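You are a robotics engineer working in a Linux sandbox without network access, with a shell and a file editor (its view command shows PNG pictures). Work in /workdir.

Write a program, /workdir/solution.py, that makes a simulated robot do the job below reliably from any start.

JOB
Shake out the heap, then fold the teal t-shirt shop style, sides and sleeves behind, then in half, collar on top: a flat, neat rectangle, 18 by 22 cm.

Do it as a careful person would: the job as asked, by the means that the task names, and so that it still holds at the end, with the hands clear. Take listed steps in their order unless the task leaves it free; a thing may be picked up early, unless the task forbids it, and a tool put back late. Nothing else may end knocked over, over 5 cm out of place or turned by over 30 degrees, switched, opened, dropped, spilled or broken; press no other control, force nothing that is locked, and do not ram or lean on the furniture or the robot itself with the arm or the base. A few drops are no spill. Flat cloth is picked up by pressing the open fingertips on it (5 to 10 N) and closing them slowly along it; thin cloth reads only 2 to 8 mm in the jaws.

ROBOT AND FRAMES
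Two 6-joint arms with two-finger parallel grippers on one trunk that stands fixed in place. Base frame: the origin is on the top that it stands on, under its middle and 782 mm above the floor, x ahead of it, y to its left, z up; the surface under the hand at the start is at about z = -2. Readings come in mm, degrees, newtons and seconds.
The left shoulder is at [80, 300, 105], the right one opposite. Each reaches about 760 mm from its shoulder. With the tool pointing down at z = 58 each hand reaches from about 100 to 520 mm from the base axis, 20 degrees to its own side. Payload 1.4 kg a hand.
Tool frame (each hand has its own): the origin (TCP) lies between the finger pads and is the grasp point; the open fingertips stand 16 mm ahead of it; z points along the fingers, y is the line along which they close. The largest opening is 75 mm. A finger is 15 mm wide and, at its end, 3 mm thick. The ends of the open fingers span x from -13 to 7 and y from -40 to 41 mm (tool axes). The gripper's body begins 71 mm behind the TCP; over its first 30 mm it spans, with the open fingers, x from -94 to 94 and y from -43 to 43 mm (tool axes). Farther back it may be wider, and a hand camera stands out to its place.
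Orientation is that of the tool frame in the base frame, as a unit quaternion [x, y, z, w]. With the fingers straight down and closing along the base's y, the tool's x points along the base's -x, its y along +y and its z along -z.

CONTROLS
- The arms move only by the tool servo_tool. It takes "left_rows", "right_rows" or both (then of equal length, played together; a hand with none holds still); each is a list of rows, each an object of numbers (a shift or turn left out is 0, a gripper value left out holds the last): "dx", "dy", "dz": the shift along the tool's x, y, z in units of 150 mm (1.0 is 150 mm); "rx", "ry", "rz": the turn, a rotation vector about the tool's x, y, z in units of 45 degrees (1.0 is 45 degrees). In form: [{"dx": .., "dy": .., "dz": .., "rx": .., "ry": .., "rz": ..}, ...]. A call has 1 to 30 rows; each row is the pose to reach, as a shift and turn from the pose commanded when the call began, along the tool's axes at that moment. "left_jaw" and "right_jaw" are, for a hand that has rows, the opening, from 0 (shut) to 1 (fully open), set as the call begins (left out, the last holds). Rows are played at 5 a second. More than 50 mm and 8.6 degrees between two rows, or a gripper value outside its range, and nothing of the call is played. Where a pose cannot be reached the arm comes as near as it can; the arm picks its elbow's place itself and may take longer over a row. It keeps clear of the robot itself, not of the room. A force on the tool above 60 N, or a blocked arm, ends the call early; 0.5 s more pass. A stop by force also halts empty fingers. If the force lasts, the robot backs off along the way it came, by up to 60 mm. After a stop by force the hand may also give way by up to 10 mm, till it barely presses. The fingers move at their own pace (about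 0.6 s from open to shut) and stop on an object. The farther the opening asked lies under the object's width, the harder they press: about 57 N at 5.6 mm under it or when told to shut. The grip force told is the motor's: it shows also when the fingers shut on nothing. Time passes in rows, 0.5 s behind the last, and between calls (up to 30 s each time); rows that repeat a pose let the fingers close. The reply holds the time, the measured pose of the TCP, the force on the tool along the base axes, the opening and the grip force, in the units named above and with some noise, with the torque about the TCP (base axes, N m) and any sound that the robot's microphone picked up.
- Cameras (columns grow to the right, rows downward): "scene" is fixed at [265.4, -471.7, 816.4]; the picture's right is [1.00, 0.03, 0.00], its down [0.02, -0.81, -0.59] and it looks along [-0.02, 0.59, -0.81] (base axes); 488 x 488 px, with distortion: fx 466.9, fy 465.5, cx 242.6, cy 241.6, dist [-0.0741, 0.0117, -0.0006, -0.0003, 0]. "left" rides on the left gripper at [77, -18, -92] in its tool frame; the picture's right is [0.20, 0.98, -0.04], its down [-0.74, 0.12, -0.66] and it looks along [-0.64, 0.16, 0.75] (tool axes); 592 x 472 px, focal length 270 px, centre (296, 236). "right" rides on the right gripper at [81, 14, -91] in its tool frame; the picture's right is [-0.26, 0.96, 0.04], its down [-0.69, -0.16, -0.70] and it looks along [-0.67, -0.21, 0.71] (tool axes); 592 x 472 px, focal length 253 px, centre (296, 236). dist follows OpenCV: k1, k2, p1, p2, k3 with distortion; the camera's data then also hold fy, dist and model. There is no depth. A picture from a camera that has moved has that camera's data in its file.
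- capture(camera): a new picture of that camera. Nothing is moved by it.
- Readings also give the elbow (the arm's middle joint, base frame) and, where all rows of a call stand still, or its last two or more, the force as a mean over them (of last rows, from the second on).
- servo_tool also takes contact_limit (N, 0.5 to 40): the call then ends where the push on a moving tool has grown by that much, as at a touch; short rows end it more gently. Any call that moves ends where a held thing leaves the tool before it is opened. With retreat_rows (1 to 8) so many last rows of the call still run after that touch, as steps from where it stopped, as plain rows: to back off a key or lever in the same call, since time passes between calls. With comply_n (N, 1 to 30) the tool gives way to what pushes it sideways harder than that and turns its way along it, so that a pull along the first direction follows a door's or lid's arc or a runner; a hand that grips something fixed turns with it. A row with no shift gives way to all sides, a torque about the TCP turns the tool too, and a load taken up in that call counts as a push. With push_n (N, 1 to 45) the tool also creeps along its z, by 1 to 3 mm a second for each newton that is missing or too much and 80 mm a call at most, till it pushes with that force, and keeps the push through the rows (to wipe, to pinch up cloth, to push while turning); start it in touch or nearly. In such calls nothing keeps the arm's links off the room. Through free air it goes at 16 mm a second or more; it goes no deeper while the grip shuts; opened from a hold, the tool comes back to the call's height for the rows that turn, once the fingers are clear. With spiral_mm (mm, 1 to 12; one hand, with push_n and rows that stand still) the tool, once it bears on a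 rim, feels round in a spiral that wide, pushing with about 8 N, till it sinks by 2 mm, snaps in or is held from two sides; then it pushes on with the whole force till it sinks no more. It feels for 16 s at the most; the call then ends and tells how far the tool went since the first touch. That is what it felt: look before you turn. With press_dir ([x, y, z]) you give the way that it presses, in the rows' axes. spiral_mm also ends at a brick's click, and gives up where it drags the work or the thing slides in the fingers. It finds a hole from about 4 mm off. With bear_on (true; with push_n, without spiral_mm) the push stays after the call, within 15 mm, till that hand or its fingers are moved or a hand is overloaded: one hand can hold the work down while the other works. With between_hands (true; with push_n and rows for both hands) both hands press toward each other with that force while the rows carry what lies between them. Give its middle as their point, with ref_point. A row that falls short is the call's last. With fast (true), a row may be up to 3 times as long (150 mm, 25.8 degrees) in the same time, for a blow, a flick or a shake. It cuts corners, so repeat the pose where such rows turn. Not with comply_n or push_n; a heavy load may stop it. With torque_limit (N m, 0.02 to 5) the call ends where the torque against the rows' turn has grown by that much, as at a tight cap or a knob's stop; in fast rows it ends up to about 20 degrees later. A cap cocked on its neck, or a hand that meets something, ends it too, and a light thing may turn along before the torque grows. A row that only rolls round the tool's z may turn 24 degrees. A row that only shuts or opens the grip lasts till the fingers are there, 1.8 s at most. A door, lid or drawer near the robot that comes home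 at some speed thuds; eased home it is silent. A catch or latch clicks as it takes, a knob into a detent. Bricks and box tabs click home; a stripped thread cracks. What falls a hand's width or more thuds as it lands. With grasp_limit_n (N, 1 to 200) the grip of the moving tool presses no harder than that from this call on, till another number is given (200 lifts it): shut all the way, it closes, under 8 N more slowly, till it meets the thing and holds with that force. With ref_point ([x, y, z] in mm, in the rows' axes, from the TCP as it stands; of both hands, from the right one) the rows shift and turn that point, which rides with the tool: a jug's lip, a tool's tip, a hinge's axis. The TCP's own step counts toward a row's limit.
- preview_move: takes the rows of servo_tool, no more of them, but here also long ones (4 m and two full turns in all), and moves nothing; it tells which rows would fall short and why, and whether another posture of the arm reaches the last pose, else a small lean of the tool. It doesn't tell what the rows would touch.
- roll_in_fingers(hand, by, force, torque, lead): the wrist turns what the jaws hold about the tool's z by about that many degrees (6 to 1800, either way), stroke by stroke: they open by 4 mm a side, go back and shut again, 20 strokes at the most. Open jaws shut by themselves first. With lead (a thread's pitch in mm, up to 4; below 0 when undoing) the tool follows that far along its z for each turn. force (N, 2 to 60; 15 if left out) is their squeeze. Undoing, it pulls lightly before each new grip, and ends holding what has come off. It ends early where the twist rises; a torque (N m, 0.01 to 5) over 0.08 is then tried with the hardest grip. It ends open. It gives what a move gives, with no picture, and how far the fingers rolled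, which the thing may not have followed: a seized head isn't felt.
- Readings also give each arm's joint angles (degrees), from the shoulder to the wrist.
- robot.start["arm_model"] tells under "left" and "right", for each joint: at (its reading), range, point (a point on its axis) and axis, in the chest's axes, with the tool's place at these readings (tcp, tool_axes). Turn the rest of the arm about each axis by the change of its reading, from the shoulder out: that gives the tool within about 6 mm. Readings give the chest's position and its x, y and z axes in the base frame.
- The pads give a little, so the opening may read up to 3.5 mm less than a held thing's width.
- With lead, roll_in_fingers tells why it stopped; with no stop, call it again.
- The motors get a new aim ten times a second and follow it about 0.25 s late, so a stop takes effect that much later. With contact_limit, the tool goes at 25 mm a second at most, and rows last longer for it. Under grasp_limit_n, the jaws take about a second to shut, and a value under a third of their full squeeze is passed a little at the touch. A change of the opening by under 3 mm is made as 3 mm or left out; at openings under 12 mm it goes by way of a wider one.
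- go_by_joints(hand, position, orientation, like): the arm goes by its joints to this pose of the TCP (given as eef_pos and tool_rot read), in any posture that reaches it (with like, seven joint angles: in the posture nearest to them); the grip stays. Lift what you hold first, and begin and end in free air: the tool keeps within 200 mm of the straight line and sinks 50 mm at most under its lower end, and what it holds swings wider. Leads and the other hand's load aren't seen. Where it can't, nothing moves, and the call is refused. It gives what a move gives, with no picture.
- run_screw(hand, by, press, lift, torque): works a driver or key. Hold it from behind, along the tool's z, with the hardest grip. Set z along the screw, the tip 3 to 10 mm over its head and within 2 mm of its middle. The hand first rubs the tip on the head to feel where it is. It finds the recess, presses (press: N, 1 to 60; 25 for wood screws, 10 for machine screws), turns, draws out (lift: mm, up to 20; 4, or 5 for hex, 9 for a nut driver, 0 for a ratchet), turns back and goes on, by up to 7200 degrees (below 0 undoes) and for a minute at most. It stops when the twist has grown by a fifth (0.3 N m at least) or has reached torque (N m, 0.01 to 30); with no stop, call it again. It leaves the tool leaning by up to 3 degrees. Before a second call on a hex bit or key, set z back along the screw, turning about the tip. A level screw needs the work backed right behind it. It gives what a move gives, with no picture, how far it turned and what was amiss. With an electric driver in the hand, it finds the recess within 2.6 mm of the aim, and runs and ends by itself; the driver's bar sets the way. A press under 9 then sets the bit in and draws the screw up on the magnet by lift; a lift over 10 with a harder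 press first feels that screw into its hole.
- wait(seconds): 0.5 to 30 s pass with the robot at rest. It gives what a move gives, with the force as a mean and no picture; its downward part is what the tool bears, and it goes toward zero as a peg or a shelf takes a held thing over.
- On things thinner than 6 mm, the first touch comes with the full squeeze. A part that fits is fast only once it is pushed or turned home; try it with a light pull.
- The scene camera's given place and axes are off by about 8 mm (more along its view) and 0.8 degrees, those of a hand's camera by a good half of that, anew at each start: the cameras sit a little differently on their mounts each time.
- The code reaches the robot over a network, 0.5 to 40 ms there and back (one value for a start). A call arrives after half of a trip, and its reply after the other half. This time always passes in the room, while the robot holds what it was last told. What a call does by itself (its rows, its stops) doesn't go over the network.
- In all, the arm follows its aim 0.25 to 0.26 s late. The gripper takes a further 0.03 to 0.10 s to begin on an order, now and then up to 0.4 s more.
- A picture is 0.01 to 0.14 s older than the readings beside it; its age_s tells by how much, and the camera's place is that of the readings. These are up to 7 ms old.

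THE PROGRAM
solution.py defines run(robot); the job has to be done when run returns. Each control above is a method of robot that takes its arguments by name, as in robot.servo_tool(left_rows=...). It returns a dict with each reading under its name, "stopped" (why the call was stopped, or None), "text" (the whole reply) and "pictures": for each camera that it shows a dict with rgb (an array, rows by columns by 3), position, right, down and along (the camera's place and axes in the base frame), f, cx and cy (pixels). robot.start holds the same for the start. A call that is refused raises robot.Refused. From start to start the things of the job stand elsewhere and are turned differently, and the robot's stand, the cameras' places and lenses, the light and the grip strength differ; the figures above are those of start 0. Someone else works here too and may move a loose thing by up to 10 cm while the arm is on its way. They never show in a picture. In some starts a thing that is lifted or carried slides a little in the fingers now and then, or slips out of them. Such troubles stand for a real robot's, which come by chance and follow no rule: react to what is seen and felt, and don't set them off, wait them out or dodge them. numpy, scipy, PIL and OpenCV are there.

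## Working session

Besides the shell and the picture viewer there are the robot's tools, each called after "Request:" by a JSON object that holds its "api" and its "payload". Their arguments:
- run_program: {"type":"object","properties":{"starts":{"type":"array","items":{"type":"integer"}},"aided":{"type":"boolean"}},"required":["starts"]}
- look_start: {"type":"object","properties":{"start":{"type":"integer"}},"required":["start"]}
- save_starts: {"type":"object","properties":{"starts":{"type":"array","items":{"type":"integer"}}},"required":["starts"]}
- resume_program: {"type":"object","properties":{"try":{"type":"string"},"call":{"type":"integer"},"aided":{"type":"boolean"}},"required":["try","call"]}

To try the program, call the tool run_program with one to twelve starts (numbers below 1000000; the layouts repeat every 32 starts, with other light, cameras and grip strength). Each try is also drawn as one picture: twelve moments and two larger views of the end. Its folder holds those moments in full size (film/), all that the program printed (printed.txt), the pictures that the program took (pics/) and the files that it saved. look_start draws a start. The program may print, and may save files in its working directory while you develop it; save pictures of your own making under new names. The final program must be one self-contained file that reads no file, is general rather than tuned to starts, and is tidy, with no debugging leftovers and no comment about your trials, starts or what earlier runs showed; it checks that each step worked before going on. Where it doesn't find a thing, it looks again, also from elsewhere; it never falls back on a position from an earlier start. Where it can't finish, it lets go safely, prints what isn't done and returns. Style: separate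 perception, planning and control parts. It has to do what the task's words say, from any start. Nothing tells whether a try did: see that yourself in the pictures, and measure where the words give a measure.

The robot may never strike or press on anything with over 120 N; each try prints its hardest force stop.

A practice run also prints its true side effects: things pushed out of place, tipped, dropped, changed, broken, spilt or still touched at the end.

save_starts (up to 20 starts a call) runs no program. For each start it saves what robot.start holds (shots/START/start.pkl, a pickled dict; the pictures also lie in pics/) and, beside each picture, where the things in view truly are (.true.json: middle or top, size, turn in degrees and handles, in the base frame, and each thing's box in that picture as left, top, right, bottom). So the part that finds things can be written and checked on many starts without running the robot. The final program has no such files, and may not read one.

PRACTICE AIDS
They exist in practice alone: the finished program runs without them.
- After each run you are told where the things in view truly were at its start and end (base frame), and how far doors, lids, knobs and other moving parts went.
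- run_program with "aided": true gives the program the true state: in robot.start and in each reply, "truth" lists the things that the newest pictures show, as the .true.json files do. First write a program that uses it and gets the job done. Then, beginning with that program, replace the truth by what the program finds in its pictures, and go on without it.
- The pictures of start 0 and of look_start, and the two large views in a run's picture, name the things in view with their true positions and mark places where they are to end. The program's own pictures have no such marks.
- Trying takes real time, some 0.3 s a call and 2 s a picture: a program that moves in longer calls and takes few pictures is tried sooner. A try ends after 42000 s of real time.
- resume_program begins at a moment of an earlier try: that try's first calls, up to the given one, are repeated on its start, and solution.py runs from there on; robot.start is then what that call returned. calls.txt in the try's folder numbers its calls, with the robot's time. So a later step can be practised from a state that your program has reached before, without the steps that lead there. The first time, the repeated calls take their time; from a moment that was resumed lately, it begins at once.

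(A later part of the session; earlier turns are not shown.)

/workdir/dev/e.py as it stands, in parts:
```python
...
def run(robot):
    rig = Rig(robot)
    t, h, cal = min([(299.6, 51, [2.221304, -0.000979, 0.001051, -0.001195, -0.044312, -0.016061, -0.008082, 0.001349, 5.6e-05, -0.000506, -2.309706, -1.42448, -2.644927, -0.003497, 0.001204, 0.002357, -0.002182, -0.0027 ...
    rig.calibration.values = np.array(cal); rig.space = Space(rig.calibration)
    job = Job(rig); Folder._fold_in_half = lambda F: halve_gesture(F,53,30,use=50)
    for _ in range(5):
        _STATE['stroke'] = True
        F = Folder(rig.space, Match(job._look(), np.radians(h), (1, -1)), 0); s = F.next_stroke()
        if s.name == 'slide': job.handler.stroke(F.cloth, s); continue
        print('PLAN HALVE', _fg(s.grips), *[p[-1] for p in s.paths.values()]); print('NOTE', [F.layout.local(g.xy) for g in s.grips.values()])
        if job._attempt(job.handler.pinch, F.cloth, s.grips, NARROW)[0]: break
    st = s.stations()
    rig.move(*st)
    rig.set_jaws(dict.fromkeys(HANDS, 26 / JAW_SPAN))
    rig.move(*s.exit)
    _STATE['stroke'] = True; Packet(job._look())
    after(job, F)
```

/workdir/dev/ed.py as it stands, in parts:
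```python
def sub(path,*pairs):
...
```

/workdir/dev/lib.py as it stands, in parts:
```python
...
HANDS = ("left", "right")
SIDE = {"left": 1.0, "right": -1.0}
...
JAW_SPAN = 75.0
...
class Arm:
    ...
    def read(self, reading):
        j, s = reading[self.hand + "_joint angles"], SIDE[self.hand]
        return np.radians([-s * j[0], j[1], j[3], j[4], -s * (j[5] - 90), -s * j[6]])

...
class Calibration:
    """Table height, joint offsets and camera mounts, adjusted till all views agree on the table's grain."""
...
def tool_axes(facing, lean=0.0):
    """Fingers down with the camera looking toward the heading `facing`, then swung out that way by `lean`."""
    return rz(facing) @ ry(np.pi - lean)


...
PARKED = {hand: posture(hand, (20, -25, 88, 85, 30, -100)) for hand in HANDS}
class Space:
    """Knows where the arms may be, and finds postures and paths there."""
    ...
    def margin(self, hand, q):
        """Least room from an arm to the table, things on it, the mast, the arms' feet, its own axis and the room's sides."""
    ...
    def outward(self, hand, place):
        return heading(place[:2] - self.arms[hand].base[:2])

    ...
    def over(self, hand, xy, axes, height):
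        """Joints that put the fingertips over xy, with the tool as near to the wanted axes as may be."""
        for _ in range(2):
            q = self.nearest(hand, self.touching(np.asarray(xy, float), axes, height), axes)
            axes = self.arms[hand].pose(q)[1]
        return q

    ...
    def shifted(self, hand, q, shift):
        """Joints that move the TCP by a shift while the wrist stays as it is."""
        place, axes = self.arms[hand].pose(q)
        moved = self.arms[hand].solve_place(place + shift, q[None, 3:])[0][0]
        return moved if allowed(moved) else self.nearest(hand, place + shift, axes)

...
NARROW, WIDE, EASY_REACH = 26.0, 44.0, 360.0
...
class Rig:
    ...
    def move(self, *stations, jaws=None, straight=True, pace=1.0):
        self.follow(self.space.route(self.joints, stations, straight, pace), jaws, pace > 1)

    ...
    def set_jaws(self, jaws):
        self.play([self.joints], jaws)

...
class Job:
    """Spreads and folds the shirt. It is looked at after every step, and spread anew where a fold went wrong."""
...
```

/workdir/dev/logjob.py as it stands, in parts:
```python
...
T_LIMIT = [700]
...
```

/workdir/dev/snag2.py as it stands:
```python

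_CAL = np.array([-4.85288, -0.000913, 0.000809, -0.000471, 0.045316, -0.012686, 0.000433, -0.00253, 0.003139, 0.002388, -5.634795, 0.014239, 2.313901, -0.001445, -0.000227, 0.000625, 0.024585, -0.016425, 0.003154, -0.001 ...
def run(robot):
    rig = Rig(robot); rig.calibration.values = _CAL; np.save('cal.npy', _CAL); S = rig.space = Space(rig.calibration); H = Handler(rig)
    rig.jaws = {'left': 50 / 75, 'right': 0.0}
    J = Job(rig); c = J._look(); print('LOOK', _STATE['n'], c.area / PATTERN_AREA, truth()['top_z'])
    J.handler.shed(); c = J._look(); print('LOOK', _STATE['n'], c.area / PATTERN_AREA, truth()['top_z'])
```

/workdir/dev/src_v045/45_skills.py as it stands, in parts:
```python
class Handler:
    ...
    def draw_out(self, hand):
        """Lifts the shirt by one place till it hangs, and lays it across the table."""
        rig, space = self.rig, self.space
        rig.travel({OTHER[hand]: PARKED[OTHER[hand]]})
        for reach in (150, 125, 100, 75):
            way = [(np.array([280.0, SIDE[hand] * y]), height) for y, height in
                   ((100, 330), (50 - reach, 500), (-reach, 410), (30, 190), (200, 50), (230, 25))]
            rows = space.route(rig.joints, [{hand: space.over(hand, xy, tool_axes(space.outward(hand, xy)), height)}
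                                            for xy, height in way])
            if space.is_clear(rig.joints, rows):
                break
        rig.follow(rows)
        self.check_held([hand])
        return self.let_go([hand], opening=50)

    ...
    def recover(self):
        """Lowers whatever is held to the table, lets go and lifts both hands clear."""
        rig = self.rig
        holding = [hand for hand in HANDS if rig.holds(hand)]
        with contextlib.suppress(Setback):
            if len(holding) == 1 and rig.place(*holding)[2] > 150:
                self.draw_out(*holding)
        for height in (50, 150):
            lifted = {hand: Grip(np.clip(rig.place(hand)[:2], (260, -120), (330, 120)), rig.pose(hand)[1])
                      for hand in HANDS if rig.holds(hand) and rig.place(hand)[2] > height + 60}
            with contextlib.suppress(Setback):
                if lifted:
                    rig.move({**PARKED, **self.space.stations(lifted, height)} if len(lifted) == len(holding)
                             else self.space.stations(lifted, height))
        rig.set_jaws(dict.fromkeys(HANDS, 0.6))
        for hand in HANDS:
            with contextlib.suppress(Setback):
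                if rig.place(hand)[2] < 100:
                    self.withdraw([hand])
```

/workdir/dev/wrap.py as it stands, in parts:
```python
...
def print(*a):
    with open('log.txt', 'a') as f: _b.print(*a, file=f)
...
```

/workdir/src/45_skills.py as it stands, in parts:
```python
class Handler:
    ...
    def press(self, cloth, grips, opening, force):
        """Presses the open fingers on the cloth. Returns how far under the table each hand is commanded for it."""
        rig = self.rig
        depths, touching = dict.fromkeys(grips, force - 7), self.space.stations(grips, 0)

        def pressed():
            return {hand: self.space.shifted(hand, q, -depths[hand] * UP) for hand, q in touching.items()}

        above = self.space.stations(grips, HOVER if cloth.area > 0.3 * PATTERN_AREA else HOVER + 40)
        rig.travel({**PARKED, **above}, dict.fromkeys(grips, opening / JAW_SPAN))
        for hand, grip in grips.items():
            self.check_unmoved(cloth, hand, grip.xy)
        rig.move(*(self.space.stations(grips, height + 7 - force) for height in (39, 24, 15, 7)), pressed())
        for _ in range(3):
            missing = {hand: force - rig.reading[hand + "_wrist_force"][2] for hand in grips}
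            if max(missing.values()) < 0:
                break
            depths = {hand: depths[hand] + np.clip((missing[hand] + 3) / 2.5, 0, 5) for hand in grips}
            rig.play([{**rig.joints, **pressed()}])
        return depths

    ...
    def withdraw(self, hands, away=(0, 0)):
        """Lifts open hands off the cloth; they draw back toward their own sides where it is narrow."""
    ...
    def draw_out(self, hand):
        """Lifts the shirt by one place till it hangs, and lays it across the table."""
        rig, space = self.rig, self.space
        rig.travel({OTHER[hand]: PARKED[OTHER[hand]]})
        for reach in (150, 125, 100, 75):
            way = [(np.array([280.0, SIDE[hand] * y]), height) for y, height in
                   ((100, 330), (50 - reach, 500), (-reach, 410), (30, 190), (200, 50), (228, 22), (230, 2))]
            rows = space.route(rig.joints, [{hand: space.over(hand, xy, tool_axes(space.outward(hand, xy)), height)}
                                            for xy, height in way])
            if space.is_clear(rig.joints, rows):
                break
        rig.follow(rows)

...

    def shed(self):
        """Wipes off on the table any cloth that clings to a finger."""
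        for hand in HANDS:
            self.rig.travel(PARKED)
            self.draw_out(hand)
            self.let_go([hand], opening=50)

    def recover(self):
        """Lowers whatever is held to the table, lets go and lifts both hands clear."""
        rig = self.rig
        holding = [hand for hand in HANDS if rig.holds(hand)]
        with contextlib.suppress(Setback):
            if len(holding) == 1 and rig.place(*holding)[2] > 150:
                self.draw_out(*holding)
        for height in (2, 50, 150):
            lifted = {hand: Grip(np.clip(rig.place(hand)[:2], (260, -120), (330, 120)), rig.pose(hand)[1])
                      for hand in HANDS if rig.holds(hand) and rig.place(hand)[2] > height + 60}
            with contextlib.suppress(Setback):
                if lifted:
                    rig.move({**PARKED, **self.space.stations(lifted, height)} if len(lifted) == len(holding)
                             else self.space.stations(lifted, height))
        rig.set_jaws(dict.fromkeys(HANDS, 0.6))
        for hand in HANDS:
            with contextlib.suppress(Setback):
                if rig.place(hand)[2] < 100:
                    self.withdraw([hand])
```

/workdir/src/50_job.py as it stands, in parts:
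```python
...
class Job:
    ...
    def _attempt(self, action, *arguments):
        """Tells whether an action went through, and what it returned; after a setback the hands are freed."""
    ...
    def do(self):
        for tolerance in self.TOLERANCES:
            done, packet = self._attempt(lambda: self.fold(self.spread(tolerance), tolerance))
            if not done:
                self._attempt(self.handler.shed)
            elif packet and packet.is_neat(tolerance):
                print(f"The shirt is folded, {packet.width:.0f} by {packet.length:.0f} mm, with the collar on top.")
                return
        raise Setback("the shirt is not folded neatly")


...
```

View /workdir/view/m.jpg

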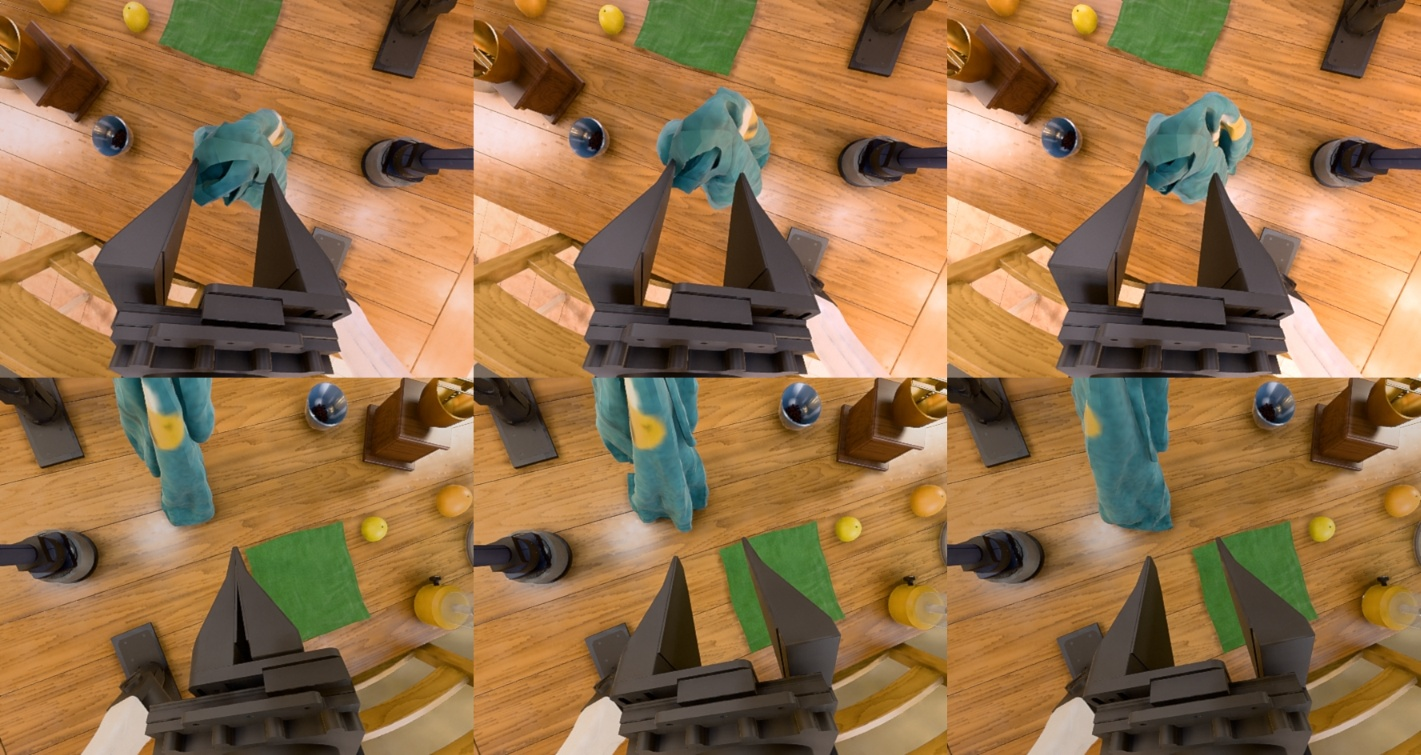

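```bash
cd /workdir && cat > dev/t.py <<'EOF'
import ed
ed.sub('src/45_skills.py',
('    def shed(self):', '    def recover(self):'),
'''    def shed(self, hand):
        """Lays down what hangs from a hand, and wipes the open fingertips on the table, since cloth may cling to them."""
        self.draw_out(hand)
        self.rig.set_jaws({hand: WIDE / JAW_SPAN})
        wipe = np.array([(0, 30, 30), (0, 30, -4), (0, -30, -4), (0, 30, -4), (-35, 30, -4), (15, 30, -4), (0, 60, -4)])
        self.rig.move(*({hand: self.space.shifted(hand, self.rig.joints[hand], shift)} for shift in wipe * (1, SIDE[hand], 1)))
        self.withdraw([hand])

''',
'''                self.draw_out(*holding)
''',
'''                self.shed(*holding)
''')
ed.sub('src/50_job.py',
'''                self._attempt(self.handler.shed)
''',
'''                for hand in HANDS:
                    self._attempt(self.handler.shed, hand)
''',
'''        for _ in range(3):
            seen, cloth''', '''        for _ in range(5):
            seen, cloth''')
ed.sub('dev/snag2.py', "J.handler.shed(); c", "[J.handler.shed(h) for h in HANDS]; c")
EOF
cd dev && python3 t.py && cd .. && grep -n "WIDE" src/*.py | head -3 && ./build.sh dev/logjob.py dev/snag2.py && echo built
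```

```text
src/32_grips.py:6:NARROW, WIDE, EASY_REACH = 26.0, 44.0, 360.0
src/38_choice.py:89:        return Track(waypoints([tip + 14 * inward], 0), across(inward), opening=WIDE)
src/45_skills.py:67:        self.pinch(cloth, move.grips, WIDE)
built
```

Request:
{"api": "resume_program", "payload": {"try": "045_start273", "call": 36, "aided": true}}

```text
start 273: the program ran to its end; ended at 139 s after 86 calls; force stops 0; side effects: child tee is still touched; picture: runs/051_start273/film.png
truly, at the start (base frame, mm): teal t-shirt middle [259.0, 299.0, 20.0], its own corners (two of the hem, then the upper outer ends) [[288.0, 362.0, 9.0], [217.0, 342.0, -7.0], [157.0, 276.0, -7.0], [305.0, 383.0, -7.0]], the middle of its top edge [244.0, 206.0, 4.0], 20% lying open; green napkin middle [474.0, -249.0, -7.0], its own corners [[603.0, -390.0, -7.0], [617.0, -130.0, -7.0], [354.0, -113.0, -7.0], [340.0, -372.0, -7.0]], 100% lying open; bean bowl middle [644.0, 130.0, 18.0], turned 130.0 degrees; lantern switch middle [788.0, -356.0, 24.0], turned to 0.0 degrees (shut 0.0, open 60.0); wind-up lantern middle [781.0, -426.0, 67.0], turned 174.0 degrees; near right chair middle [500.0, 264.0, -261.0], turned -2.0 degrees
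truly, at the end (base frame, mm): teal t-shirt middle [257.0, 40.0, 13.0], its own corners (two of the hem, then the upper outer ends) [[331.0, -27.0, -3.0], [217.0, -117.0, 2.0], [238.0, 51.0, 18.0], [335.0, -2.0, -5.0]], the middle of its top edge [287.0, 171.0, 42.0], 34% lying open; green napkin middle [474.0, -249.0, -7.0], its own corners [[603.0, -390.0, -7.0], [617.0, -130.0, -7.0], [354.0, -113.0, -7.0], [340.0, -372.0, -7.0]], 100% lying open; near right chair middle [500.0, 264.0, -261.0], turned -2.0 degrees
truly, parts that move: lantern switch turns from 0 (shut) to 60 (open) degrees: 0 at the start, 0 to 0 on the way, 0 at the end; coffee mill crank turns from 0 (shut) to 360 (open) degrees: 0 at the start, 0 to 0 on the way, 0 at the end; lantern crank turns from 0 (shut) to 360 (open) degrees: 0 at the start, 0 to 0 on the way, 0 at the end
self, *a, **k))
                                                                       ~^^^^^^^^^^^^^^^^^^^^
  File "solution.py", line 1929, in _
    c = old(self)
  File "solution.py", line 1825, in _look
    raise Setback("the shirt cannot be found")
<run_path>.Setback: the shirt cannot be found
```

```bash
cd /workdir && cut -c1-190 runs/051_start273/log.txt | sed 's/\[[-0-9 ]*\]\[[-0-9 ]*\]\[[-0-9 ]*\]\[[-0-9 ]*\]//' | tail -n +7 | head -50
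```

```text
Setback: the shirt clings to the fingers
SETBACK the shirt clings to the fingers look
  #15 t40.1 w66 l[299 112 332] F[-0 -0 1] w1.9 r[304 -260 348] F[0 0 -1] w0.0 | [309 125 264] 0.16 326
  #16 t46.8 w102 l[268 -109 380] F[1 -3 3] w1.5 r[304 -260 348] F[0 -1 0] w0.0 | [294 -134 293] 0.15 360
  #17 t50.4 w125 l[276 228 13] F[-2 1 4] w1.5 r[304 -261 348] F[0 0 2] w0.0 | [289 203 10] 0.34 52
  #18 t51.9 w135 l[275 230 13] F[2 0 4] w44.0 r[304 -260 348] F[1 -1 1] w0.0 | [282 190 11] 0.34 51
  #19 t52.8 w141 l[275 230 13] F[1 -0 4] w44.0 r[304 -260 348] F[0 -0 1] w45.5 | [282 190 11] 0.34 51
  #20 t54.3 w152 l[275 229 84] F[2 -1 1] w44.0 r[304 -260 348] F[0 0 2] w45.5 | [287 189 47] 0.34 74
  #21 t56.7 w167 l[270 126 355] F[-1 -0 -2] w44.0 r[272 -127 359] F[-0 1 -2] w45.5 | [302 133 293] 0.17 355
  #24 t58.2 w178 l[431 216 330] F[-2 -1 0] w1.9 r[426 -209 335] F[-1 1 -2] w0.0 | [439 228 256] 0.22 326
  #27 t59.5 w187 l[338 299 331] F[1 1 0] w1.9 r[336 -294 334] F[2 -1 2] w0.0 | [349 312 244] 0.24 319
  #30 t61.1 w198 l[309 117 333] F[2 0 1] w1.9 r[304 -114 332] F[-1 0 2] w0.0 | [306 130 253] 0.18 327
Setback: the shirt clings to the fingers
SETBACK the shirt clings to the fingers look
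  #33 t62.4 w206 l[308 117 332] F[1 -0 2] w1.9 r[297 -259 347] F[0 -1 1] w0.0 | [311 131 254] 0.19 326
  #34 t69.0 w243 l[266 -110 379] F[1 -3 3] w1.5 r[297 -260 347] F[2 -1 1] w0.0 | [297 -141 287] 0.13 359
  #35 t72.5 w267 l[273 230 11] F[-1 1 10] w1.5 r[297 -260 347] F[-0 -1 2] w0.0 | [278 202 18] 0.32 57
  #36 t74.7 w283 l[273 229 12] F[0 0 2] w44.0 r[297 -260 347] F[-0 -0 0] w0.0 | [270 196 20] 0.33 55
  #37 t75.6 w290 l[273 229 12] F[0 0 2] w44.0 r[296 -259 348] F[-0 0 -2] w45.1 | [270 196 20] 0.33 55
  #38 t76.9 w300 l[276 229 83] F[1 -0 1] w44.0 r[296 -259 348] F[0 -0 -1] w45.1 | [279 190 39] 0.32 68
  #39 t79.1 w316 l[272 124 353] F[-0 -0 -1] w44.0 r[272 -125 355] F[-0 -0 -2] w45.1 | [306 131 289] 0.17 353
  #42 t80.7 w328 l[431 222 326] F[-2 -0 1] w1.9 r[434 -218 332] F[-2 0 -2] w0.0 | [441 228 246] 0.23 322
  #45 t81.9 w337 l[334 303 333] F[2 0 2] w1.9 r[334 -298 333] F[0 -1 2] w0.0 | [352 315 241] 0.25 320
  #48 t83.3 w346 l[303 119 329] F[-2 1 -3] w1.5 r[304 -114 332] F[0 -0 -1] w0.0 | [300 129 243] 0.18 323
Setback: the shirt clings to the fingers
SETBACK the shirt clings to the fingers look
  #51 t84.6 w356 l[303 118 329] F[-1 0 -3] w1.5 r[300 -263 350] F[0 1 2] w0.0 | [303 131 244] 0.18 323
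  #52 t91.2 w397 l[266 -110 379] F[2 -3 2] w1.5 r[300 -264 350] F[1 0 2] w0.0 | [290 -142 286] 0.12 359
  #53 t94.7 w423 l[275 228 11] F[1 0 4] w1.5 r[300 -264 350] F[1 0 2] w0.0 | [285 197 20] 0.34 64
  #54 t96.5 w437 l[275 228 11] F[-0 1 3] w43.7 r[300 -264 350] F[0 -1 1] w0.0 | [276 188 23] 0.34 63
  #55 t97.6 w446 l[275 228 11] F[0 0 2] w43.7 r[300 -263 350] F[-1 0 -2] w45.1 | [276 188 23] 0.34 63
  #56 t98.9 w458 l[276 228 85] F[1 -0 2] w43.7 r[300 -263 350] F[-0 -0 -2] w45.1 | [283 180 45] 0.34 70
  #57 t101.3 w476 l[272 124 358] F[-0 -0 -3] w43.7 r[270 -127 355] F[-1 -0 -2] w45.1 | [305 132 291] 0.15 358
  #60 t102.9 w489 l[428 208 325] F[0 -0 0] w1.9 r[427 -215 329] F[-1 0 -0] w0.0 | [445 215 246] 0.23 320
  #63 t104.1 w499 l[332 295 328] F[0 -0 1] w1.9 r[338 -296 330] F[1 -0 1] w0.0 | [353 306 238] 0.24 316
Setback: the shirt clings to the fingers
SETBACK the shirt clings to the fingers look
  #66 t105.5 w508 l[332 296 328] F[0 1 0] w1.9 r[298 -258 345] F[0 -1 2] w0.0 | [356 304 238] 0.23 316
  #67 t112.1 w555 l[265 -81 336] F[0 -3 3] w1.5 r[298 -258 345] F[0 -0 0] w0.0 | [285 -104 244] 0.14 316
  #68 t115.2 w584 l[276 230 14] F[0 0 2] w1.5 r[298 -258 345] F[-0 -1 1] w0.0 | [282 201 18] 0.35 57
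  #69 t116.7 w598 l[276 230 13] F[1 -1 1] w43.7 r[298 -258 345] F[-0 0 0] w0.0 | [273 193 22] 0.35 57
  #70 t117.8 w609 l[276 230 13] F[2 0 1] w43.7 r[298 -257 345] F[-0 -1 -0] w45.1 | [273 193 22] 0.35 57
  #71 t119.1 w622 l[276 229 83] F[2 -1 1] w43.7 r[298 -257 345] F[-1 -0 -1] w45.1 | [281 183 43] 0.35 70
  #72 t121.2 w642 l[272 127 353] F[1 -0 0] w43.7 r[273 -126 355] F[0 -1 0] w45.1 | [304 135 287] 0.15 355
  #75 t122.9 w658 l[425 219 322] F[-2 0 2] w1.9 r[434 -213 329] F[-1 -1 -2] w0.0 | [442 221 240] 0.24 317
  #78 t124.0 w670 l[333 300 331] F[-0 0 2] w1.9 r[338 -299 325] F[2 -0 2] w0.0 | [356 311 240] 0.24 318
Setback: the shirt clings to the fingers
SETBACK the shirt clings to the fingers look
  #81 t125.5 w682 l[333 300 331] F[1 1 0] w1.9 r[300 -259 344] F[-0 0 0] w0.0 | [359 307 240] 0.23 318
  #82 t132.3 w743 l[269 -78 335] F[-0 0 -3] w1.5 r[300 -259 344] F[-0 -1 1] w0.0 | [287 -103 243] 0.13 315
```

```bash
cd /workdir && cat > dev/t.py <<'EOF'
import numpy as np, lib as L
from lib import *
exec(open('snag2.py').read().split('def run')[0])
C=Calibration(); C.values=_CAL; S=Space(C)
for hand in HANDS:
    xy=np.array([280.,230*SIDE[hand]]); q=S.over(hand,xy,tool_axes(S.outward(hand,xy)),2); J={**PARKED,hand:q}
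    print(hand,np.degrees(q).round(), S.margin(hand,q))
    for s in np.array([(0, 30, 30), (0, 30, -4), (0, -30, -4), (0, 30, -4), (-35, 30, -4), (15, 30, -4), (0, 60, -4),(-30,0,-4),(-30,-30,-4),(0,-60,-4),(25,0,-4)])*(1,SIDE[hand],1):
        try: p=S.shifted(hand,q,s); print(s, round(S.margin(hand,p),1))
        except Setback as e: print(s,e)
EOF
cd dev && python3 t.py
```

```text
left [-18.   4. 128.  46.   1.  -0.] 20.42205477075467
[ 0. 30. 30.] 0.6
[ 0. 30. -4.] 15.3
[  0. -30.  -4.] 32.7
[ 0. 30. -4.] 15.3
[-35.  30.  -4.] -18.9
[15. 30. -4.] 29.3
[ 0. 60. -4.] 12.2
[-30.   0.  -4.] -5.2
[-30. -30.  -4.] 7.2
[  0. -60.  -4.] 35.8
[25.  0. -4.] 35.8
right [ 19.   5. 126.  47.   1.   1.] 26.140696217050063
[  0. -30.  30.] 6.4
[  0. -30.  -4.] 20.6
[ 0. 30. -4.] 35.5
[  0. -30.  -4.] 20.6
[-35. -30.  -4.] -12.9
[ 15. -30.  -4.] 30.4
[  0. -60.  -4.] 17.0
[-30.  -0.  -4.] 0.9
[-30.  30.  -4.] 13.4
[ 0. 60. -4.] 35.9
[25. -0. -4.] 35.9
```

```bash
cd /workdir && cat > dev/t.py <<'EOF'
import ed
ed.sub('src/45_skills.py',
'''[(0, 30, 30), (0, 30, -4), (0, -30, -4), (0, 30, -4), (-35, 30, -4), (15, 30, -4), (0, 60, -4)]''',
'''[(0, -30, 30), (0, -30, -5), (25, -30, -5), (-10, -30, -5), (0, -60, -5), (0, 0, -5), (0, 40, -5)]''')
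ed.sub('dev/snag2.py', "    J = Job(rig); c", "    T_LIMIT[0] = 1e9\n    J = Job(rig); c")
EOF
cd dev && python3 t.py && cd .. && ./build.sh dev/logjob.py dev/snag2.py && echo built
```

```text
built
```

Request:
{"api": "resume_program", "payload": {"try": "045_start273", "call": 36, "aided": true}}

```text
start 273: the program ran to its end; ended at 100 s after 46 calls; force stops 0; side effects: none; picture: runs/052_start273/film.png
truly, at the start (base frame, mm): teal t-shirt middle [259.0, 299.0, 20.0], its own corners (two of the hem, then the upper outer ends) [[288.0, 362.0, 9.0], [217.0, 342.0, -7.0], [157.0, 276.0, -7.0], [305.0, 383.0, -7.0]], the middle of its top edge [244.0, 206.0, 4.0], 20% lying open; green napkin middle [474.0, -249.0, -7.0], its own corners [[603.0, -390.0, -7.0], [617.0, -130.0, -7.0], [354.0, -113.0, -7.0], [340.0, -372.0, -7.0]], 100% lying open; bean bowl middle [644.0, 130.0, 18.0], turned 130.0 degrees; lantern switch middle [788.0, -356.0, 24.0], turned to 0.0 degrees (shut 0.0, open 60.0); wind-up lantern middle [781.0, -426.0, 67.0], turned 174.0 degrees; near right chair middle [500.0, 264.0, -261.0], turned -2.0 degrees
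truly, at the end (base frame, mm): teal t-shirt middle [258.0, 57.0, 10.0], its own corners (two of the hem, then the upper outer ends) [[323.0, -5.0, -4.0], [233.0, -112.0, 17.0], [241.0, 61.0, 16.0], [342.0, 42.0, -6.0]], the middle of its top edge [279.0, 208.0, 10.0], 35% lying open; green napkin middle [474.0, -249.0, -7.0], its own corners [[603.0, -390.0, -7.0], [617.0, -130.0, -7.0], [354.0, -113.0, -7.0], [340.0, -372.0, -7.0]], 100% lying open; bean bowl middle [644.0, 130.0, 18.0], turned 130.0 degrees; lantern crank middle [746.0, -423.0, 178.0], turned to 0.0 degrees (shut 0.0, open 360.0); lemon half middle [693.0, -180.0, 8.0], turned 55.0 degrees
truly, parts that move: lantern switch turns from 0 (shut) to 60 (open) degrees: 0 at the start, 0 to 0 on the way, 0 at the end; coffee mill crank turns from 0 (shut) to 360 (open) degrees: 0 at the start, 0 to 0 on the way, 0 at the end; lantern crank turns from 0 (shut) to 360 (open) degrees: 0 at the start, 0 to 0 on the way, 0 at the end
```

```bash
cd /workdir && cut -c1-190 runs/052_start273/log.txt | sed 's/\[[-0-9 ]*\]\[[-0-9 ]*\]\[[-0-9 ]*\]\[[-0-9 ]*\]//' | tail -n +7 | head -40
```

```text
Setback: the shirt clings to the fingers
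SETBACK the shirt clings to the fingers look
  #15 t40.3 w69 l[299 113 332] F[-0 -0 1] w1.9 r[304 -260 348] F[0 -2 1] w0.0 | [307 129 265] 0.16 326
  #16 t46.9 w111 l[267 -110 380] F[1 -3 3] w1.5 r[303 -259 348] F[0 -2 1] w0.0 | [295 -139 297] 0.14 361
  #17 t50.4 w140 l[276 228 13] F[1 -1 3] w1.5 r[303 -259 348] F[-0 -0 0] w0.0 | [289 207 8] 0.33 58
  #18 t51.3 w147 l[275 229 12] F[-0 0 5] w44.0 r[303 -259 348] F[1 -1 -0] w0.0 | [283 192 6] 0.33 56
  #19 t54.0 w173 l[273 231 12] F[-0 -14 16] w42.5 r[303 -259 348] F[-0 -0 2] w0.0 | [277 178 12] 0.33 56
  #20 t55.4 w184 l[281 249 79] F[2 -0 1] w44.0 r[303 -259 348] F[0 -0 1] w0.0 | [287 202 13] 0.35 56
  #21 t56.3 w187 l[281 249 79] F[1 -0 1] w44.0 r[303 -259 348] F[0 -1 1] w45.5 | [287 202 13] 0.35 56
  #22 t57.7 w188 l[280 250 152] F[1 -1 -1] w44.0 r[303 -259 348] F[1 0 0] w45.5 | [287 202 13] 0.35 56
  #23 t59.9 w189 l[272 125 357] F[-0 0 -2] w44.0 r[271 -126 356] F[0 0 0] w45.5 | [287 202 13] 0.35 56
  #26 t61.5 w192 l[435 217 330] F[-0 1 -0] w0.0 r[437 -215 330] F[-2 1 -4] w0.0 | [287 202 13] 0.35 56
LOOK 28 0.3514270509480996 56.0
  #29 t62.8 w194 l[435 217 330] F[-1 0 -0] w0.0 r[307 -254 346] F[-0 -1 1] w0.0 | [287 202 13] 0.35 56
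  #30 t69.5 w198 l[265 -142 425] F[-1 2 -2] w0.0 r[307 -254 346] F[0 -1 2] w0.0 | [287 202 13] 0.35 56
  #31 t73.4 w205 l[277 226 11] F[3 -0 8] w0.0 r[307 -254 346] F[1 -0 1] w0.0 | [291 205 6] 0.35 56
  #32 t75.2 w220 l[276 227 12] F[-0 0 2] w43.7 r[307 -254 346] F[-1 -2 1] w0.0 | [287 193 5] 0.34 56
  #33 t77.9 w246 l[274 230 12] F[-1 -14 16] w42.2 r[307 -253 346] F[1 -0 0] w0.0 | [283 201 3] 0.35 55
  #34 t79.3 w256 l[281 249 77] F[1 0 1] w43.7 r[307 -254 346] F[0 -2 1] w0.0 | [279 208 10] 0.35 55
  #35 t81.5 w258 l[298 258 344] F[-0 -0 -2] w43.7 r[307 -254 346] F[0 -0 1] w0.0 | [279 208 10] 0.35 55
  #36 t88.0 w263 l[297 257 344] F[-0 1 1] w43.7 r[272 144 419] F[2 3 3] w0.0 | [279 208 10] 0.35 55
  #37 t91.8 w265 l[297 257 344] F[1 -0 0] w43.7 r[278 -226 10] F[1 0 1] w0.0 | [279 208 10] 0.35 55
  #38 t92.9 w266 l[297 257 344] F[-1 1 1] w43.7 r[278 -227 10] F[1 0 -0] w44.4 | [279 208 10] 0.35 55
  #39 t95.6 w268 l[297 257 344] F[-0 0 0] w43.7 r[289 -226 11] F[3 17 16] w42.5 | [279 208 10] 0.35 55
  #40 t97.1 w269 l[297 257 344] F[0 1 1] w43.7 r[279 -269 78] F[0 0 0] w44.4 | [279 208 10] 0.35 55
  #41 t99.0 w270 l[271 124 355] F[-1 1 -2] w43.7 r[271 -126 356] F[-1 -1 -2] w44.4 | [279 208 10] 0.35 55
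  #44 t100.1 w272 l[429 214 330] F[-1 1 -3] w0.0 r[429 -208 325] F[-2 -0 -2] w0.0 | [279 208 10] 0.35 55
LOOK 46 0.35492815729770605 55.0
```

```bash
cd /workdir && cat > dev/t.py <<'EOF'
import ed
ed.sub('src/45_skills.py',
'(200, 50), (228, 22), (230, 2))]', '(200, 50), (230, 25))]',
'for height in (2, 50, 150):', 'for height in (50, 150):',
('        wipe = np.array(', '        self.withdraw([hand])\n\n    def recover'),
'''        wipe = np.array([(0, -30, 5), (0, -30, -28), (25, -30, -28), (-10, -30, -28), (0, -60, -28), (0, 0, -28), (0, 40, -28)])
        self.rig.move(*({hand: self.space.shifted(hand, self.rig.joints[hand], shift)} for shift in wipe * (1, SIDE[hand], 1)))
''')
EOF
cd dev && python3 t.py && cd .. && diff dev/src_v045/45_skills.py src/45_skills.py; cat src/10_arm.py src/20_camera.py
```

```text
71c71,73
<         return self.draw_out(*move.grips)
---
>         self.draw_out(*move.grips)
>         self.check_held(move.grips)
>         return self.let_go(move.grips, opening=50)
85,86d86
<         self.check_held([hand])
<         return self.let_go([hand], opening=50)
133a134,141
>     def shed(self, hand):
>         """Lays down what hangs from a hand, and wipes the open fingertips on the table, since cloth may cling to them."""
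>         self.draw_out(hand)
>         self.rig.set_jaws({hand: WIDE / JAW_SPAN})
>         wipe = np.array([(0, -30, 5), (0, -30, -28), (25, -30, -28), (-10, -30, -28), (0, -60, -28), (0, 0, -28), (0, 40, -28)])
>         self.rig.move(*({hand: self.space.shifted(hand, self.rig.joints[hand], shift)} for shift in wipe * (1, SIDE[hand], 1)))
>         self.withdraw([hand])
> 
140c148
<                 self.draw_out(*holding)
---
>                 self.shed(*holding)
# ======================================================================================================
# Geometry and arm model
# ======================================================================================================

def about(axis, angle):
    """The rotation matrix about a coordinate axis, for one angle or an array of them."""
    i, j = (axis + 1) % 3, (axis + 2) % 3
    turn = np.zeros(np.shape(angle) + (3, 3))
    turn[..., axis, axis] = 1
    turn[..., i, i] = turn[..., j, j] = np.cos(angle)
    turn[..., j, i] = np.sin(angle)
    turn[..., i, j] = -turn[..., j, i]
    return turn


rx, ry, rz = (functools.partial(about, axis) for axis in range(3))


def wrap(angle, period=2 * np.pi):
    return (angle + period / 2) % period - period / 2


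def midrange(values):
    return (np.min(values) + np.max(values)) / 2


def norm(v):
    return np.linalg.norm(v, axis=-1)


def unit(v):
    v = np.asarray(v, float)
    return v / max(norm(v), 1e-9)


def across(v):
    """The plane vector a quarter turn to the left of v."""
    return np.array([-v[1], v[0]])


def heading(v):
    return np.arctan2(v[1], v[0])


def bearing(a):
    return np.array([np.cos(a), np.sin(a)])


def turn_between(a, b):
    return np.arccos(np.clip((np.sum(a * b) - 1) / 2, -1, 1))


SHOULDER = np.array([20.0, 0.0, 105.0])
UPPER_ARM, FOREARM, FOREARM_BEND, WRIST_LINK = 264.0, 252.2, np.radians(13.76), 74.1
WRIST_TO_TCP = np.array([44.0, 0.0, 166.1])
JOINT_LOW = np.radians([-140.0, -40.0, 24.0, -86.0, -86.0, -115.0])
JOINT_HIGH = np.radians([140.0, 115.0, 170.0, 86.0, 86.0, 115.0])
JOINT_HOME = np.radians([0.0, 25.0, 72.0, 83.0, 0.0, 0.0])
MIRROR = {"left": np.ones(6), "right": np.array([-1.0, 1, 1, 1, -1, -1])}
FINGER_TIP = np.array([[-13.0, 0.0, 16.0], [7.0, 0.0, 16.0]])
JAW_SPAN = 75.0
# Spheres (x, y, z, radius) round the hand, in the tool frame, and round the wrist motor, in its link's frame.
HAND_BALLS = np.array([[-3, 0, 2, 16], [-15, 0, -28, 30], [-40, 0, -62, 48], [-44, 0, -88, 62],
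                       [-44, 0, -130, 40], [-44, 0, -166, 45], [12, 0, -122, 22], [48, 0, -112, 24],
                       [86, 0, -102, 38]], float)
WRIST_BALLS = np.array([[-62, 0, 0, 52], [-45, 0, -45, 42]], float)
BALL_RADII = np.r_[HAND_BALLS[:, 3], WRIST_BALLS[:, 3], 60, 70, 62, 55, 50, 45, np.full(6, 40.0)]
WRIST_BALL, FIRST_ARM_BALL = 5, len(HAND_BALLS) + len(WRIST_BALLS)


class Arm:
    """Kinematics of one arm. Joint vectors are motor angles; `offset` is what the links truly differ by."""

    def __init__(self, hand, offset=np.zeros(6)):
        self.hand = hand
        self.base = np.array([60.0, 300.0 * SIDE[hand], 0.0])
        self.origin, self.offset = self.base, np.zeros(6)
        if offset.any():
            self.origin = self.base + self.pose(JOINT_HOME)[0] - self.pose(JOINT_HOME + offset)[0]
            self.offset = offset

    def read(self, reading):
        j, s = reading[self.hand + "_joint angles"], SIDE[self.hand]
        return np.radians([-s * j[0], j[1], j[3], j[4], -s * (j[5] - 90), -s * j[6]])

    def _chain(self, q):
        q = q + self.offset
        yaw = rz(q[0])
        shoulder = self.origin + yaw @ SHOULDER
        elbow = shoulder + yaw @ ry(q[1])[:, 2] * UPPER_ARM
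        knuckle = elbow + yaw @ ry(q[1] + q[2] - FOREARM_BEND)[:, 2] * FOREARM
        link = yaw @ ry(q[1] + q[2] + q[3])
        return shoulder, elbow, knuckle, knuckle + link[:, 2] * WRIST_LINK, link, link @ rx(q[4]) @ rz(q[5])

    def pose(self, q):
        """Place and axes of the tool."""
        *_, wrist, _, axes = self._chain(q)
        return wrist + axes @ WRIST_TO_TCP, axes

    def balls(self, q):
        """Centres of the spheres that cover the arm, in the order of BALL_RADII."""
        shoulder, elbow, knuckle, wrist, link, axes = self._chain(q)
        s = np.arange(6)[:, None] / 5
        return np.vstack([wrist + (WRIST_TO_TCP + HAND_BALLS[:, :3]) @ axes.T, wrist + WRIST_BALLS[:, :3] @ link.T,
                          elbow + s * (knuckle - elbow), shoulder + s * (elbow - shoulder)])

    def solve(self, place, axes):
        """Joints for a pose of the tool, or None."""
        wrist = place - axes @ WRIST_TO_TCP - self.origin
        yaw = heading(wrist)
        local = rz(-yaw) @ axes
        swing = -np.arcsin(np.clip(local[1, 2], -1, 1))
        pitch = (np.arctan2(local[0, 2], local[2, 2]) + 1.2) % (2 * np.pi) - 1.2
        roll = heading((ry(pitch) @ rx(swing)).T @ local[:, 0])
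        out = np.hypot(wrist[0], wrist[1]) - SHOULDER[0] - WRIST_LINK * np.sin(pitch)
        lift, bend = self._two_links(out, wrist[2] - SHOULDER[2] - WRIST_LINK * np.cos(pitch), FOREARM)
        q = np.array([yaw, lift, bend + FOREARM_BEND, pitch - lift - bend - FOREARM_BEND, swing, roll]) - self.offset
        return q if allowed(q) else None

    def solve_place(self, place, wrists):
        """For rows of the three wrist joints: the joints that put the TCP at a place, and the tool's axes."""
        flex, swing, roll = (wrists + self.offset[3:]).T
        link = ry(flex)
        hand = link @ rx(swing) @ rz(roll)
        x, y, z = (ry(-FOREARM_BEND)[:, 2] * FOREARM + link[:, :, 2] * WRIST_LINK + hand @ WRIST_TO_TCP).T
        aim = place - self.origin
        out = np.sqrt(np.maximum(aim[0] ** 2 + aim[1] ** 2 - y ** 2, 0))
        lift, bend = self._two_links(np.where(out > 0, out, np.nan) - SHOULDER[0], aim[2] - SHOULDER[2], np.hypot(x, z))
        yaw, bend = heading(aim) - np.arctan2(y, out), bend - np.arctan2(x, z)
        return np.c_[yaw, lift, bend, flex, swing, roll] - self.offset, rz(yaw) @ ry(lift + bend) @ hand

    @staticmethod
    def _two_links(out, rise, second):
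        c = (out ** 2 + rise ** 2 - UPPER_ARM ** 2 - second ** 2) / (2 * UPPER_ARM * second)
        bend = np.arccos(np.where(np.abs(c) < 0.985, c, np.nan))
        return np.arctan2(out, rise) - np.arctan2(second * np.sin(bend), UPPER_ARM + second * c), bend


def allowed(q):
    return np.all((q >= JOINT_LOW - 1e-6) & (q <= JOINT_HIGH + 1e-6), axis=-1)


NOMINAL = {hand: Arm(hand) for hand in HANDS}


def gap_between(balls_a, balls_b):
    return (norm(balls_a[:, None] - balls_b) - BALL_RADII[:, None] - BALL_RADII).min()


# ======================================================================================================
# Perception: cameras and their calibration on the table's grain
# ======================================================================================================

CELL, MAP_CORNER, MAP_SHAPE = 2.0, np.array([780.0, 560.0]), (410, 530)
MAP_X, MAP_Y = np.meshgrid(*(np.float32(c - CELL * np.arange(n)) for c, n in zip(MAP_CORNER, MAP_SHAPE)),
                           indexing="ij")
OPEN_TABLE = (MAP_X > 200) & (np.abs(MAP_Y) < 340)
SPHERE = np.array([unit(np.array(c) - 1) for c in np.ndindex(3, 3, 3)])


def cell_to_xy(cells):
    return MAP_CORNER - CELL * np.asarray(cells, float)[..., ::-1]


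def xy_to_cell(xy):
    return ((MAP_CORNER - np.asarray(xy, float)[..., :2]) / CELL)[..., ::-1]


def disc(radius):
    size = 2 * int(round(radius / CELL)) + 1
    return cv2.getStructuringElement(cv2.MORPH_ELLIPSE, (size, size))


def grow(mask, radius):
    """Dilates a map mask by so many mm; erodes it where the radius is below 0."""
    return (cv2.dilate if radius > 0 else cv2.erode)(mask.astype(np.uint8), disc(abs(radius))) > 0


class View:
    """One picture with its camera's model and the pixels that the robot does not hide."""

    def __init__(self, camera, picture, reading):
        self.camera = camera
        self.rgb = np.ascontiguousarray(picture["rgb"])
        self.focal = np.array([picture["f"], picture.get("fy", picture["f"])])
        self.centre = np.array([picture["cx"], picture["cy"]])
        self.k1, self.k2 = picture.get("dist", (0.0, 0.0))[:2]
        axes = np.array([picture["right"], picture["down"], picture["along"]]).T
        self.given = np.array(picture["position"], float), Rotation.from_matrix(axes).as_matrix()
        self.place, self.axes = self.given
        self.joints = {hand: NOMINAL[hand].read(reading) for hand in HANDS}
        self.free = np.full(self.rgb.shape[:2], 255, np.uint8)
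        for solid in self._robot_solids(reading):
            pixels, depth = self.project(solid)
            if np.sum(depth > 5) > 2:
                outline = cv2.convexHull(np.clip(pixels[depth > 5], -9000, 9000).astype(np.int32))
                cv2.fillConvexPoly(self.free, outline, 0)

    def _robot_solids(self, reading):
        yield UP * 30 + 62 * SPHERE
        yield np.vstack([UP * z + 30 * SPHERE for z in (60, 300)])
        for hand, arm in NOMINAL.items():
            first = FIRST_ARM_BALL if hand == self.camera else 0
            for centre, radius in zip(arm.balls(self.joints[hand])[first:], BALL_RADII[first:]):
                yield centre + radius * SPHERE
            yield np.vstack([arm.base + UP * z + 45 * SPHERE for z in (30, 70)])
        if self.camera in HANDS:
            tcp, axes = NOMINAL[self.camera].pose(self.joints[self.camera])
            finger = np.array([(x, y, z) for xs, ys, z in (((-14, 11), (-5, 8), 20), ((-70, -10), (-5, 30), -46),
                                                           ((-70, -10), (-5, 30), -70)) for x in xs for y in ys], float)
            finger[:, 1] += reading[self.camera + "_width"] / 2
            body = np.array(list(itertools.product((-85, -8), (-55, 55), (-60, -125))))
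            for solid in (finger, finger * [1, -1, 1], body):
                yield tcp + solid @ axes.T

    def project(self, points):
        local = (points - self.place) @ self.axes
        plain = local[..., :2] / np.maximum(local[..., 2:], 1)
        if self.k1:
            r2 = np.minimum(np.sum(plain ** 2, -1, keepdims=True), 1.0)
            plain = plain * (1 + self.k1 * r2 + self.k2 * r2 ** 2)
        return plain * self.focal + self.centre, local[..., 2]

    def rays_to(self, xy, z):
        """Directions, in the camera's frame, toward points of a level plane."""
        return (np.c_[xy, np.full(len(xy), z)] - self.place) @ self.axes

    def on_plane(self, z, window=np.s_[:]):
        """The picture laid on the map, or a window of it, at height z, and where it is seen."""
        pixels, depth = self.project(np.dstack([MAP_X[window], MAP_Y[window], np.full_like(MAP_X[window], z)]))
        pixels[depth < 1] = -9
        flat = cv2.remap(np.dstack([self.rgb, self.free]), pixels.astype(np.float32), None, cv2.INTER_LINEAR)
        return flat[..., :3].astype(np.float32), flat[..., 3] > 250


def texture(rgb, valid):
    """Contrast-normalised fine detail of a picture, and where it is valid."""
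    def blur(image, sigma):
        return cv2.GaussianBlur(image * valid, (0, 0), sigma) / (cv2.GaussianBlur(valid, (0, 0), sigma) + 1e-4)

    grey, valid = np.log(rgb.mean(-1) + 10), grow(valid, -4).astype(np.float32)
    detail = blur(grey, 0.7) - blur(grey, 3)
    return detail / np.sqrt(blur(detail ** 2, 3) + 1e-4) * valid, valid


def grain(view, z):
    """The texture of the bare table in a view."""
    rgb, seen = view.on_plane(z)
    bare = rgb[..., 2] < 0.95 * np.maximum(rgb[..., 0], 0.8 * rgb[..., 1])
    return texture(rgb, seen & bare & (np.abs(MAP_Y) < 440) & (MAP_X < 680))


def match_grain(first, second, reach, half=18):
    """Pairs of map places that show the same patch of table in two textures, or None."""
    (a, a_valid), (b, b_valid) = first, second
    b = np.pad(b, reach)
    pairs = []
    for i, j in itertools.product(*(range(half, n - half, 24) for n in MAP_SHAPE)):
        patch = np.s_[i - half:i + half + 1, j - half:j + half + 1]
        if a_valid[patch].mean() < 0.8 or b_valid[patch].mean() < 0.6:
            continue
        around = b[i - half:i + half + 1 + 2 * reach, j - half:j + half + 1 + 2 * reach]
        score = cv2.matchTemplate(around, a[patch], cv2.TM_CCORR) / (np.sum(a[patch] ** 2) + 1e-6)
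        _, top, _, (u, v) = cv2.minMaxLoc(score)
        if top > 0.35 and 0 < u < 2 * reach and 0 < v < 2 * reach:
            du, dv = (0.5 * (lo - hi) / (lo - 2 * top + hi - 1e-9)
                      for lo, hi in ((score[v, u - 1], score[v, u + 1]), (score[v - 1, u], score[v + 1, u])))
            pairs.append(((j, i), (j + u + du - reach, i + v + dv - reach)))
    if len(pairs) < 10:
        return None
    pairs = np.array(pairs, np.float32)
    fit, agree = cv2.findHomography(pairs[:, 0], pairs[:, 1], cv2.RANSAC, 1.2)
    if fit is None or agree.sum() < max(10, 0.3 * len(pairs)):
        return None
    return cell_to_xy(pairs[agree.ravel() > 0])


class Calibration:
    """Table height, joint offsets and camera mounts, adjusted till all views agree on the table's grain."""

    HAND_SPREAD = np.r_[np.radians([0.2, 0.2, 0.2, 2.5, 2, 2]), np.radians([0.3] * 3), [4.0] * 3]
    SCENE_SPREAD = np.r_[np.radians([0.5] * 3), 6, 6, 8]
    PLAY_SPREAD = np.radians([0.1, 0.1, 0.1, 0.3, 0.3, 0.3])
    SPREAD = np.r_[4.0, HAND_SPREAD, HAND_SPREAD, SCENE_SPREAD]
    SLOTS = {"left": np.arange(1, 13), "right": np.arange(13, 25), "scene": np.arange(25, 31)}
    TABLE_GUESS = -4.0

    def __init__(self):
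        self.values = np.zeros(len(self.SPREAD))

    @property
    def table(self):
        return self.TABLE_GUESS + self.values[0]

    def arm(self, hand):
        return Arm(hand, self.values[self.SLOTS[hand]][:6])

    def correct(self, view):
        view.place, view.axes = self._camera(view, np.r_[self.values[self.SLOTS[view.camera]], np.zeros(6)])
        return view

    def fit(self, views):
        """Adjusts the values; tells whether both hands' pictures could be tied together."""
        for reach in (36, 6):
            textures = [grain(self.correct(view), self.table) for view in views]
            links = []
            for i, j in itertools.combinations(range(len(views)), 2):
                pairs = match_grain(textures[i], textures[j], reach)
                if pairs is not None:
                    links.append([(k, views[k].rays_to(pairs[:, n], self.table)) for n, k in enumerate((i, j))])
            tied = [views[k].camera for link in links for k, _ in link]
            if min(tied.count(hand) for hand in HANDS) < 6:
                return False
            self._adjust(views, links)
        return True

    @staticmethod
    def _camera(view, x):
        place, axes = view.given
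        if view.camera == "scene":
            return place + x[3:6], Rotation.from_rotvec(x[:3]).as_matrix() @ axes
        q = view.joints[view.camera]
        read_tcp, read_axes = NOMINAL[view.camera].pose(q)
        tcp, tool = Arm(view.camera, x[:6]).pose(q + x[12:])
        turn = tool @ read_axes.T
        return tcp + turn @ (place - read_tcp) + tool @ x[9:12], turn @ axes @ Rotation.from_rotvec(x[6:9]).as_matrix()

    def _adjust(self, views, links, step=1e-3):
        def hit(camera, rays, z):
            way = rays @ camera[1].T
            return camera[0][:2] + way[:, :2] * (z - camera[0][2]) / way[:, 2:]

        shared = len(self.SPREAD)
        spread = np.r_[self.SPREAD, np.tile(self.PLAY_SPREAD, len(views))]
        slots = [np.r_[self.SLOTS[view.camera], shared + 6 * i + np.arange(6)] for i, view in enumerate(views)]
        x = np.zeros(len(spread))
        for tolerance in (30, 15, 6, 2, 2):
            z = self.TABLE_GUESS + x[0] * spread[0]
            cameras = [[self._camera(view, (x[k] + nudge) * spread[k]) for nudge in step * np.eye(len(k) + 1)[:, 1:]]
                       for view, k in zip(views, slots)]
            normal, slope = np.eye(len(x)), -x
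            for link in links:
                jacobian, miss = np.zeros((len(link[0][1]), 2, len(x))), 0
                for sign, (i, rays) in zip((1, -1), link):
                    hits = np.array([hit(camera, rays, z) for camera in cameras[i]])
                    miss = miss + sign * hits[0]
                    jacobian[:, :, slots[i]] += sign * (hits[1:] - hits[0]).transpose(1, 2, 0) / step
                    jacobian[:, :, 0] += sign * (hit(cameras[i][0], rays, z + spread[0]) - hits[0])
                weight = 0.25 / (1 + (norm(miss) / tolerance) ** 2)
                weighted = (jacobian * weight[:, None, None]).reshape(-1, len(x))
                normal += weighted.T @ jacobian.reshape(-1, len(x))
                slope = slope - weighted.T @ miss.ravel()
            x = x + np.linalg.solve(normal, slope)
        self.values = (x * spread)[:shared]
```

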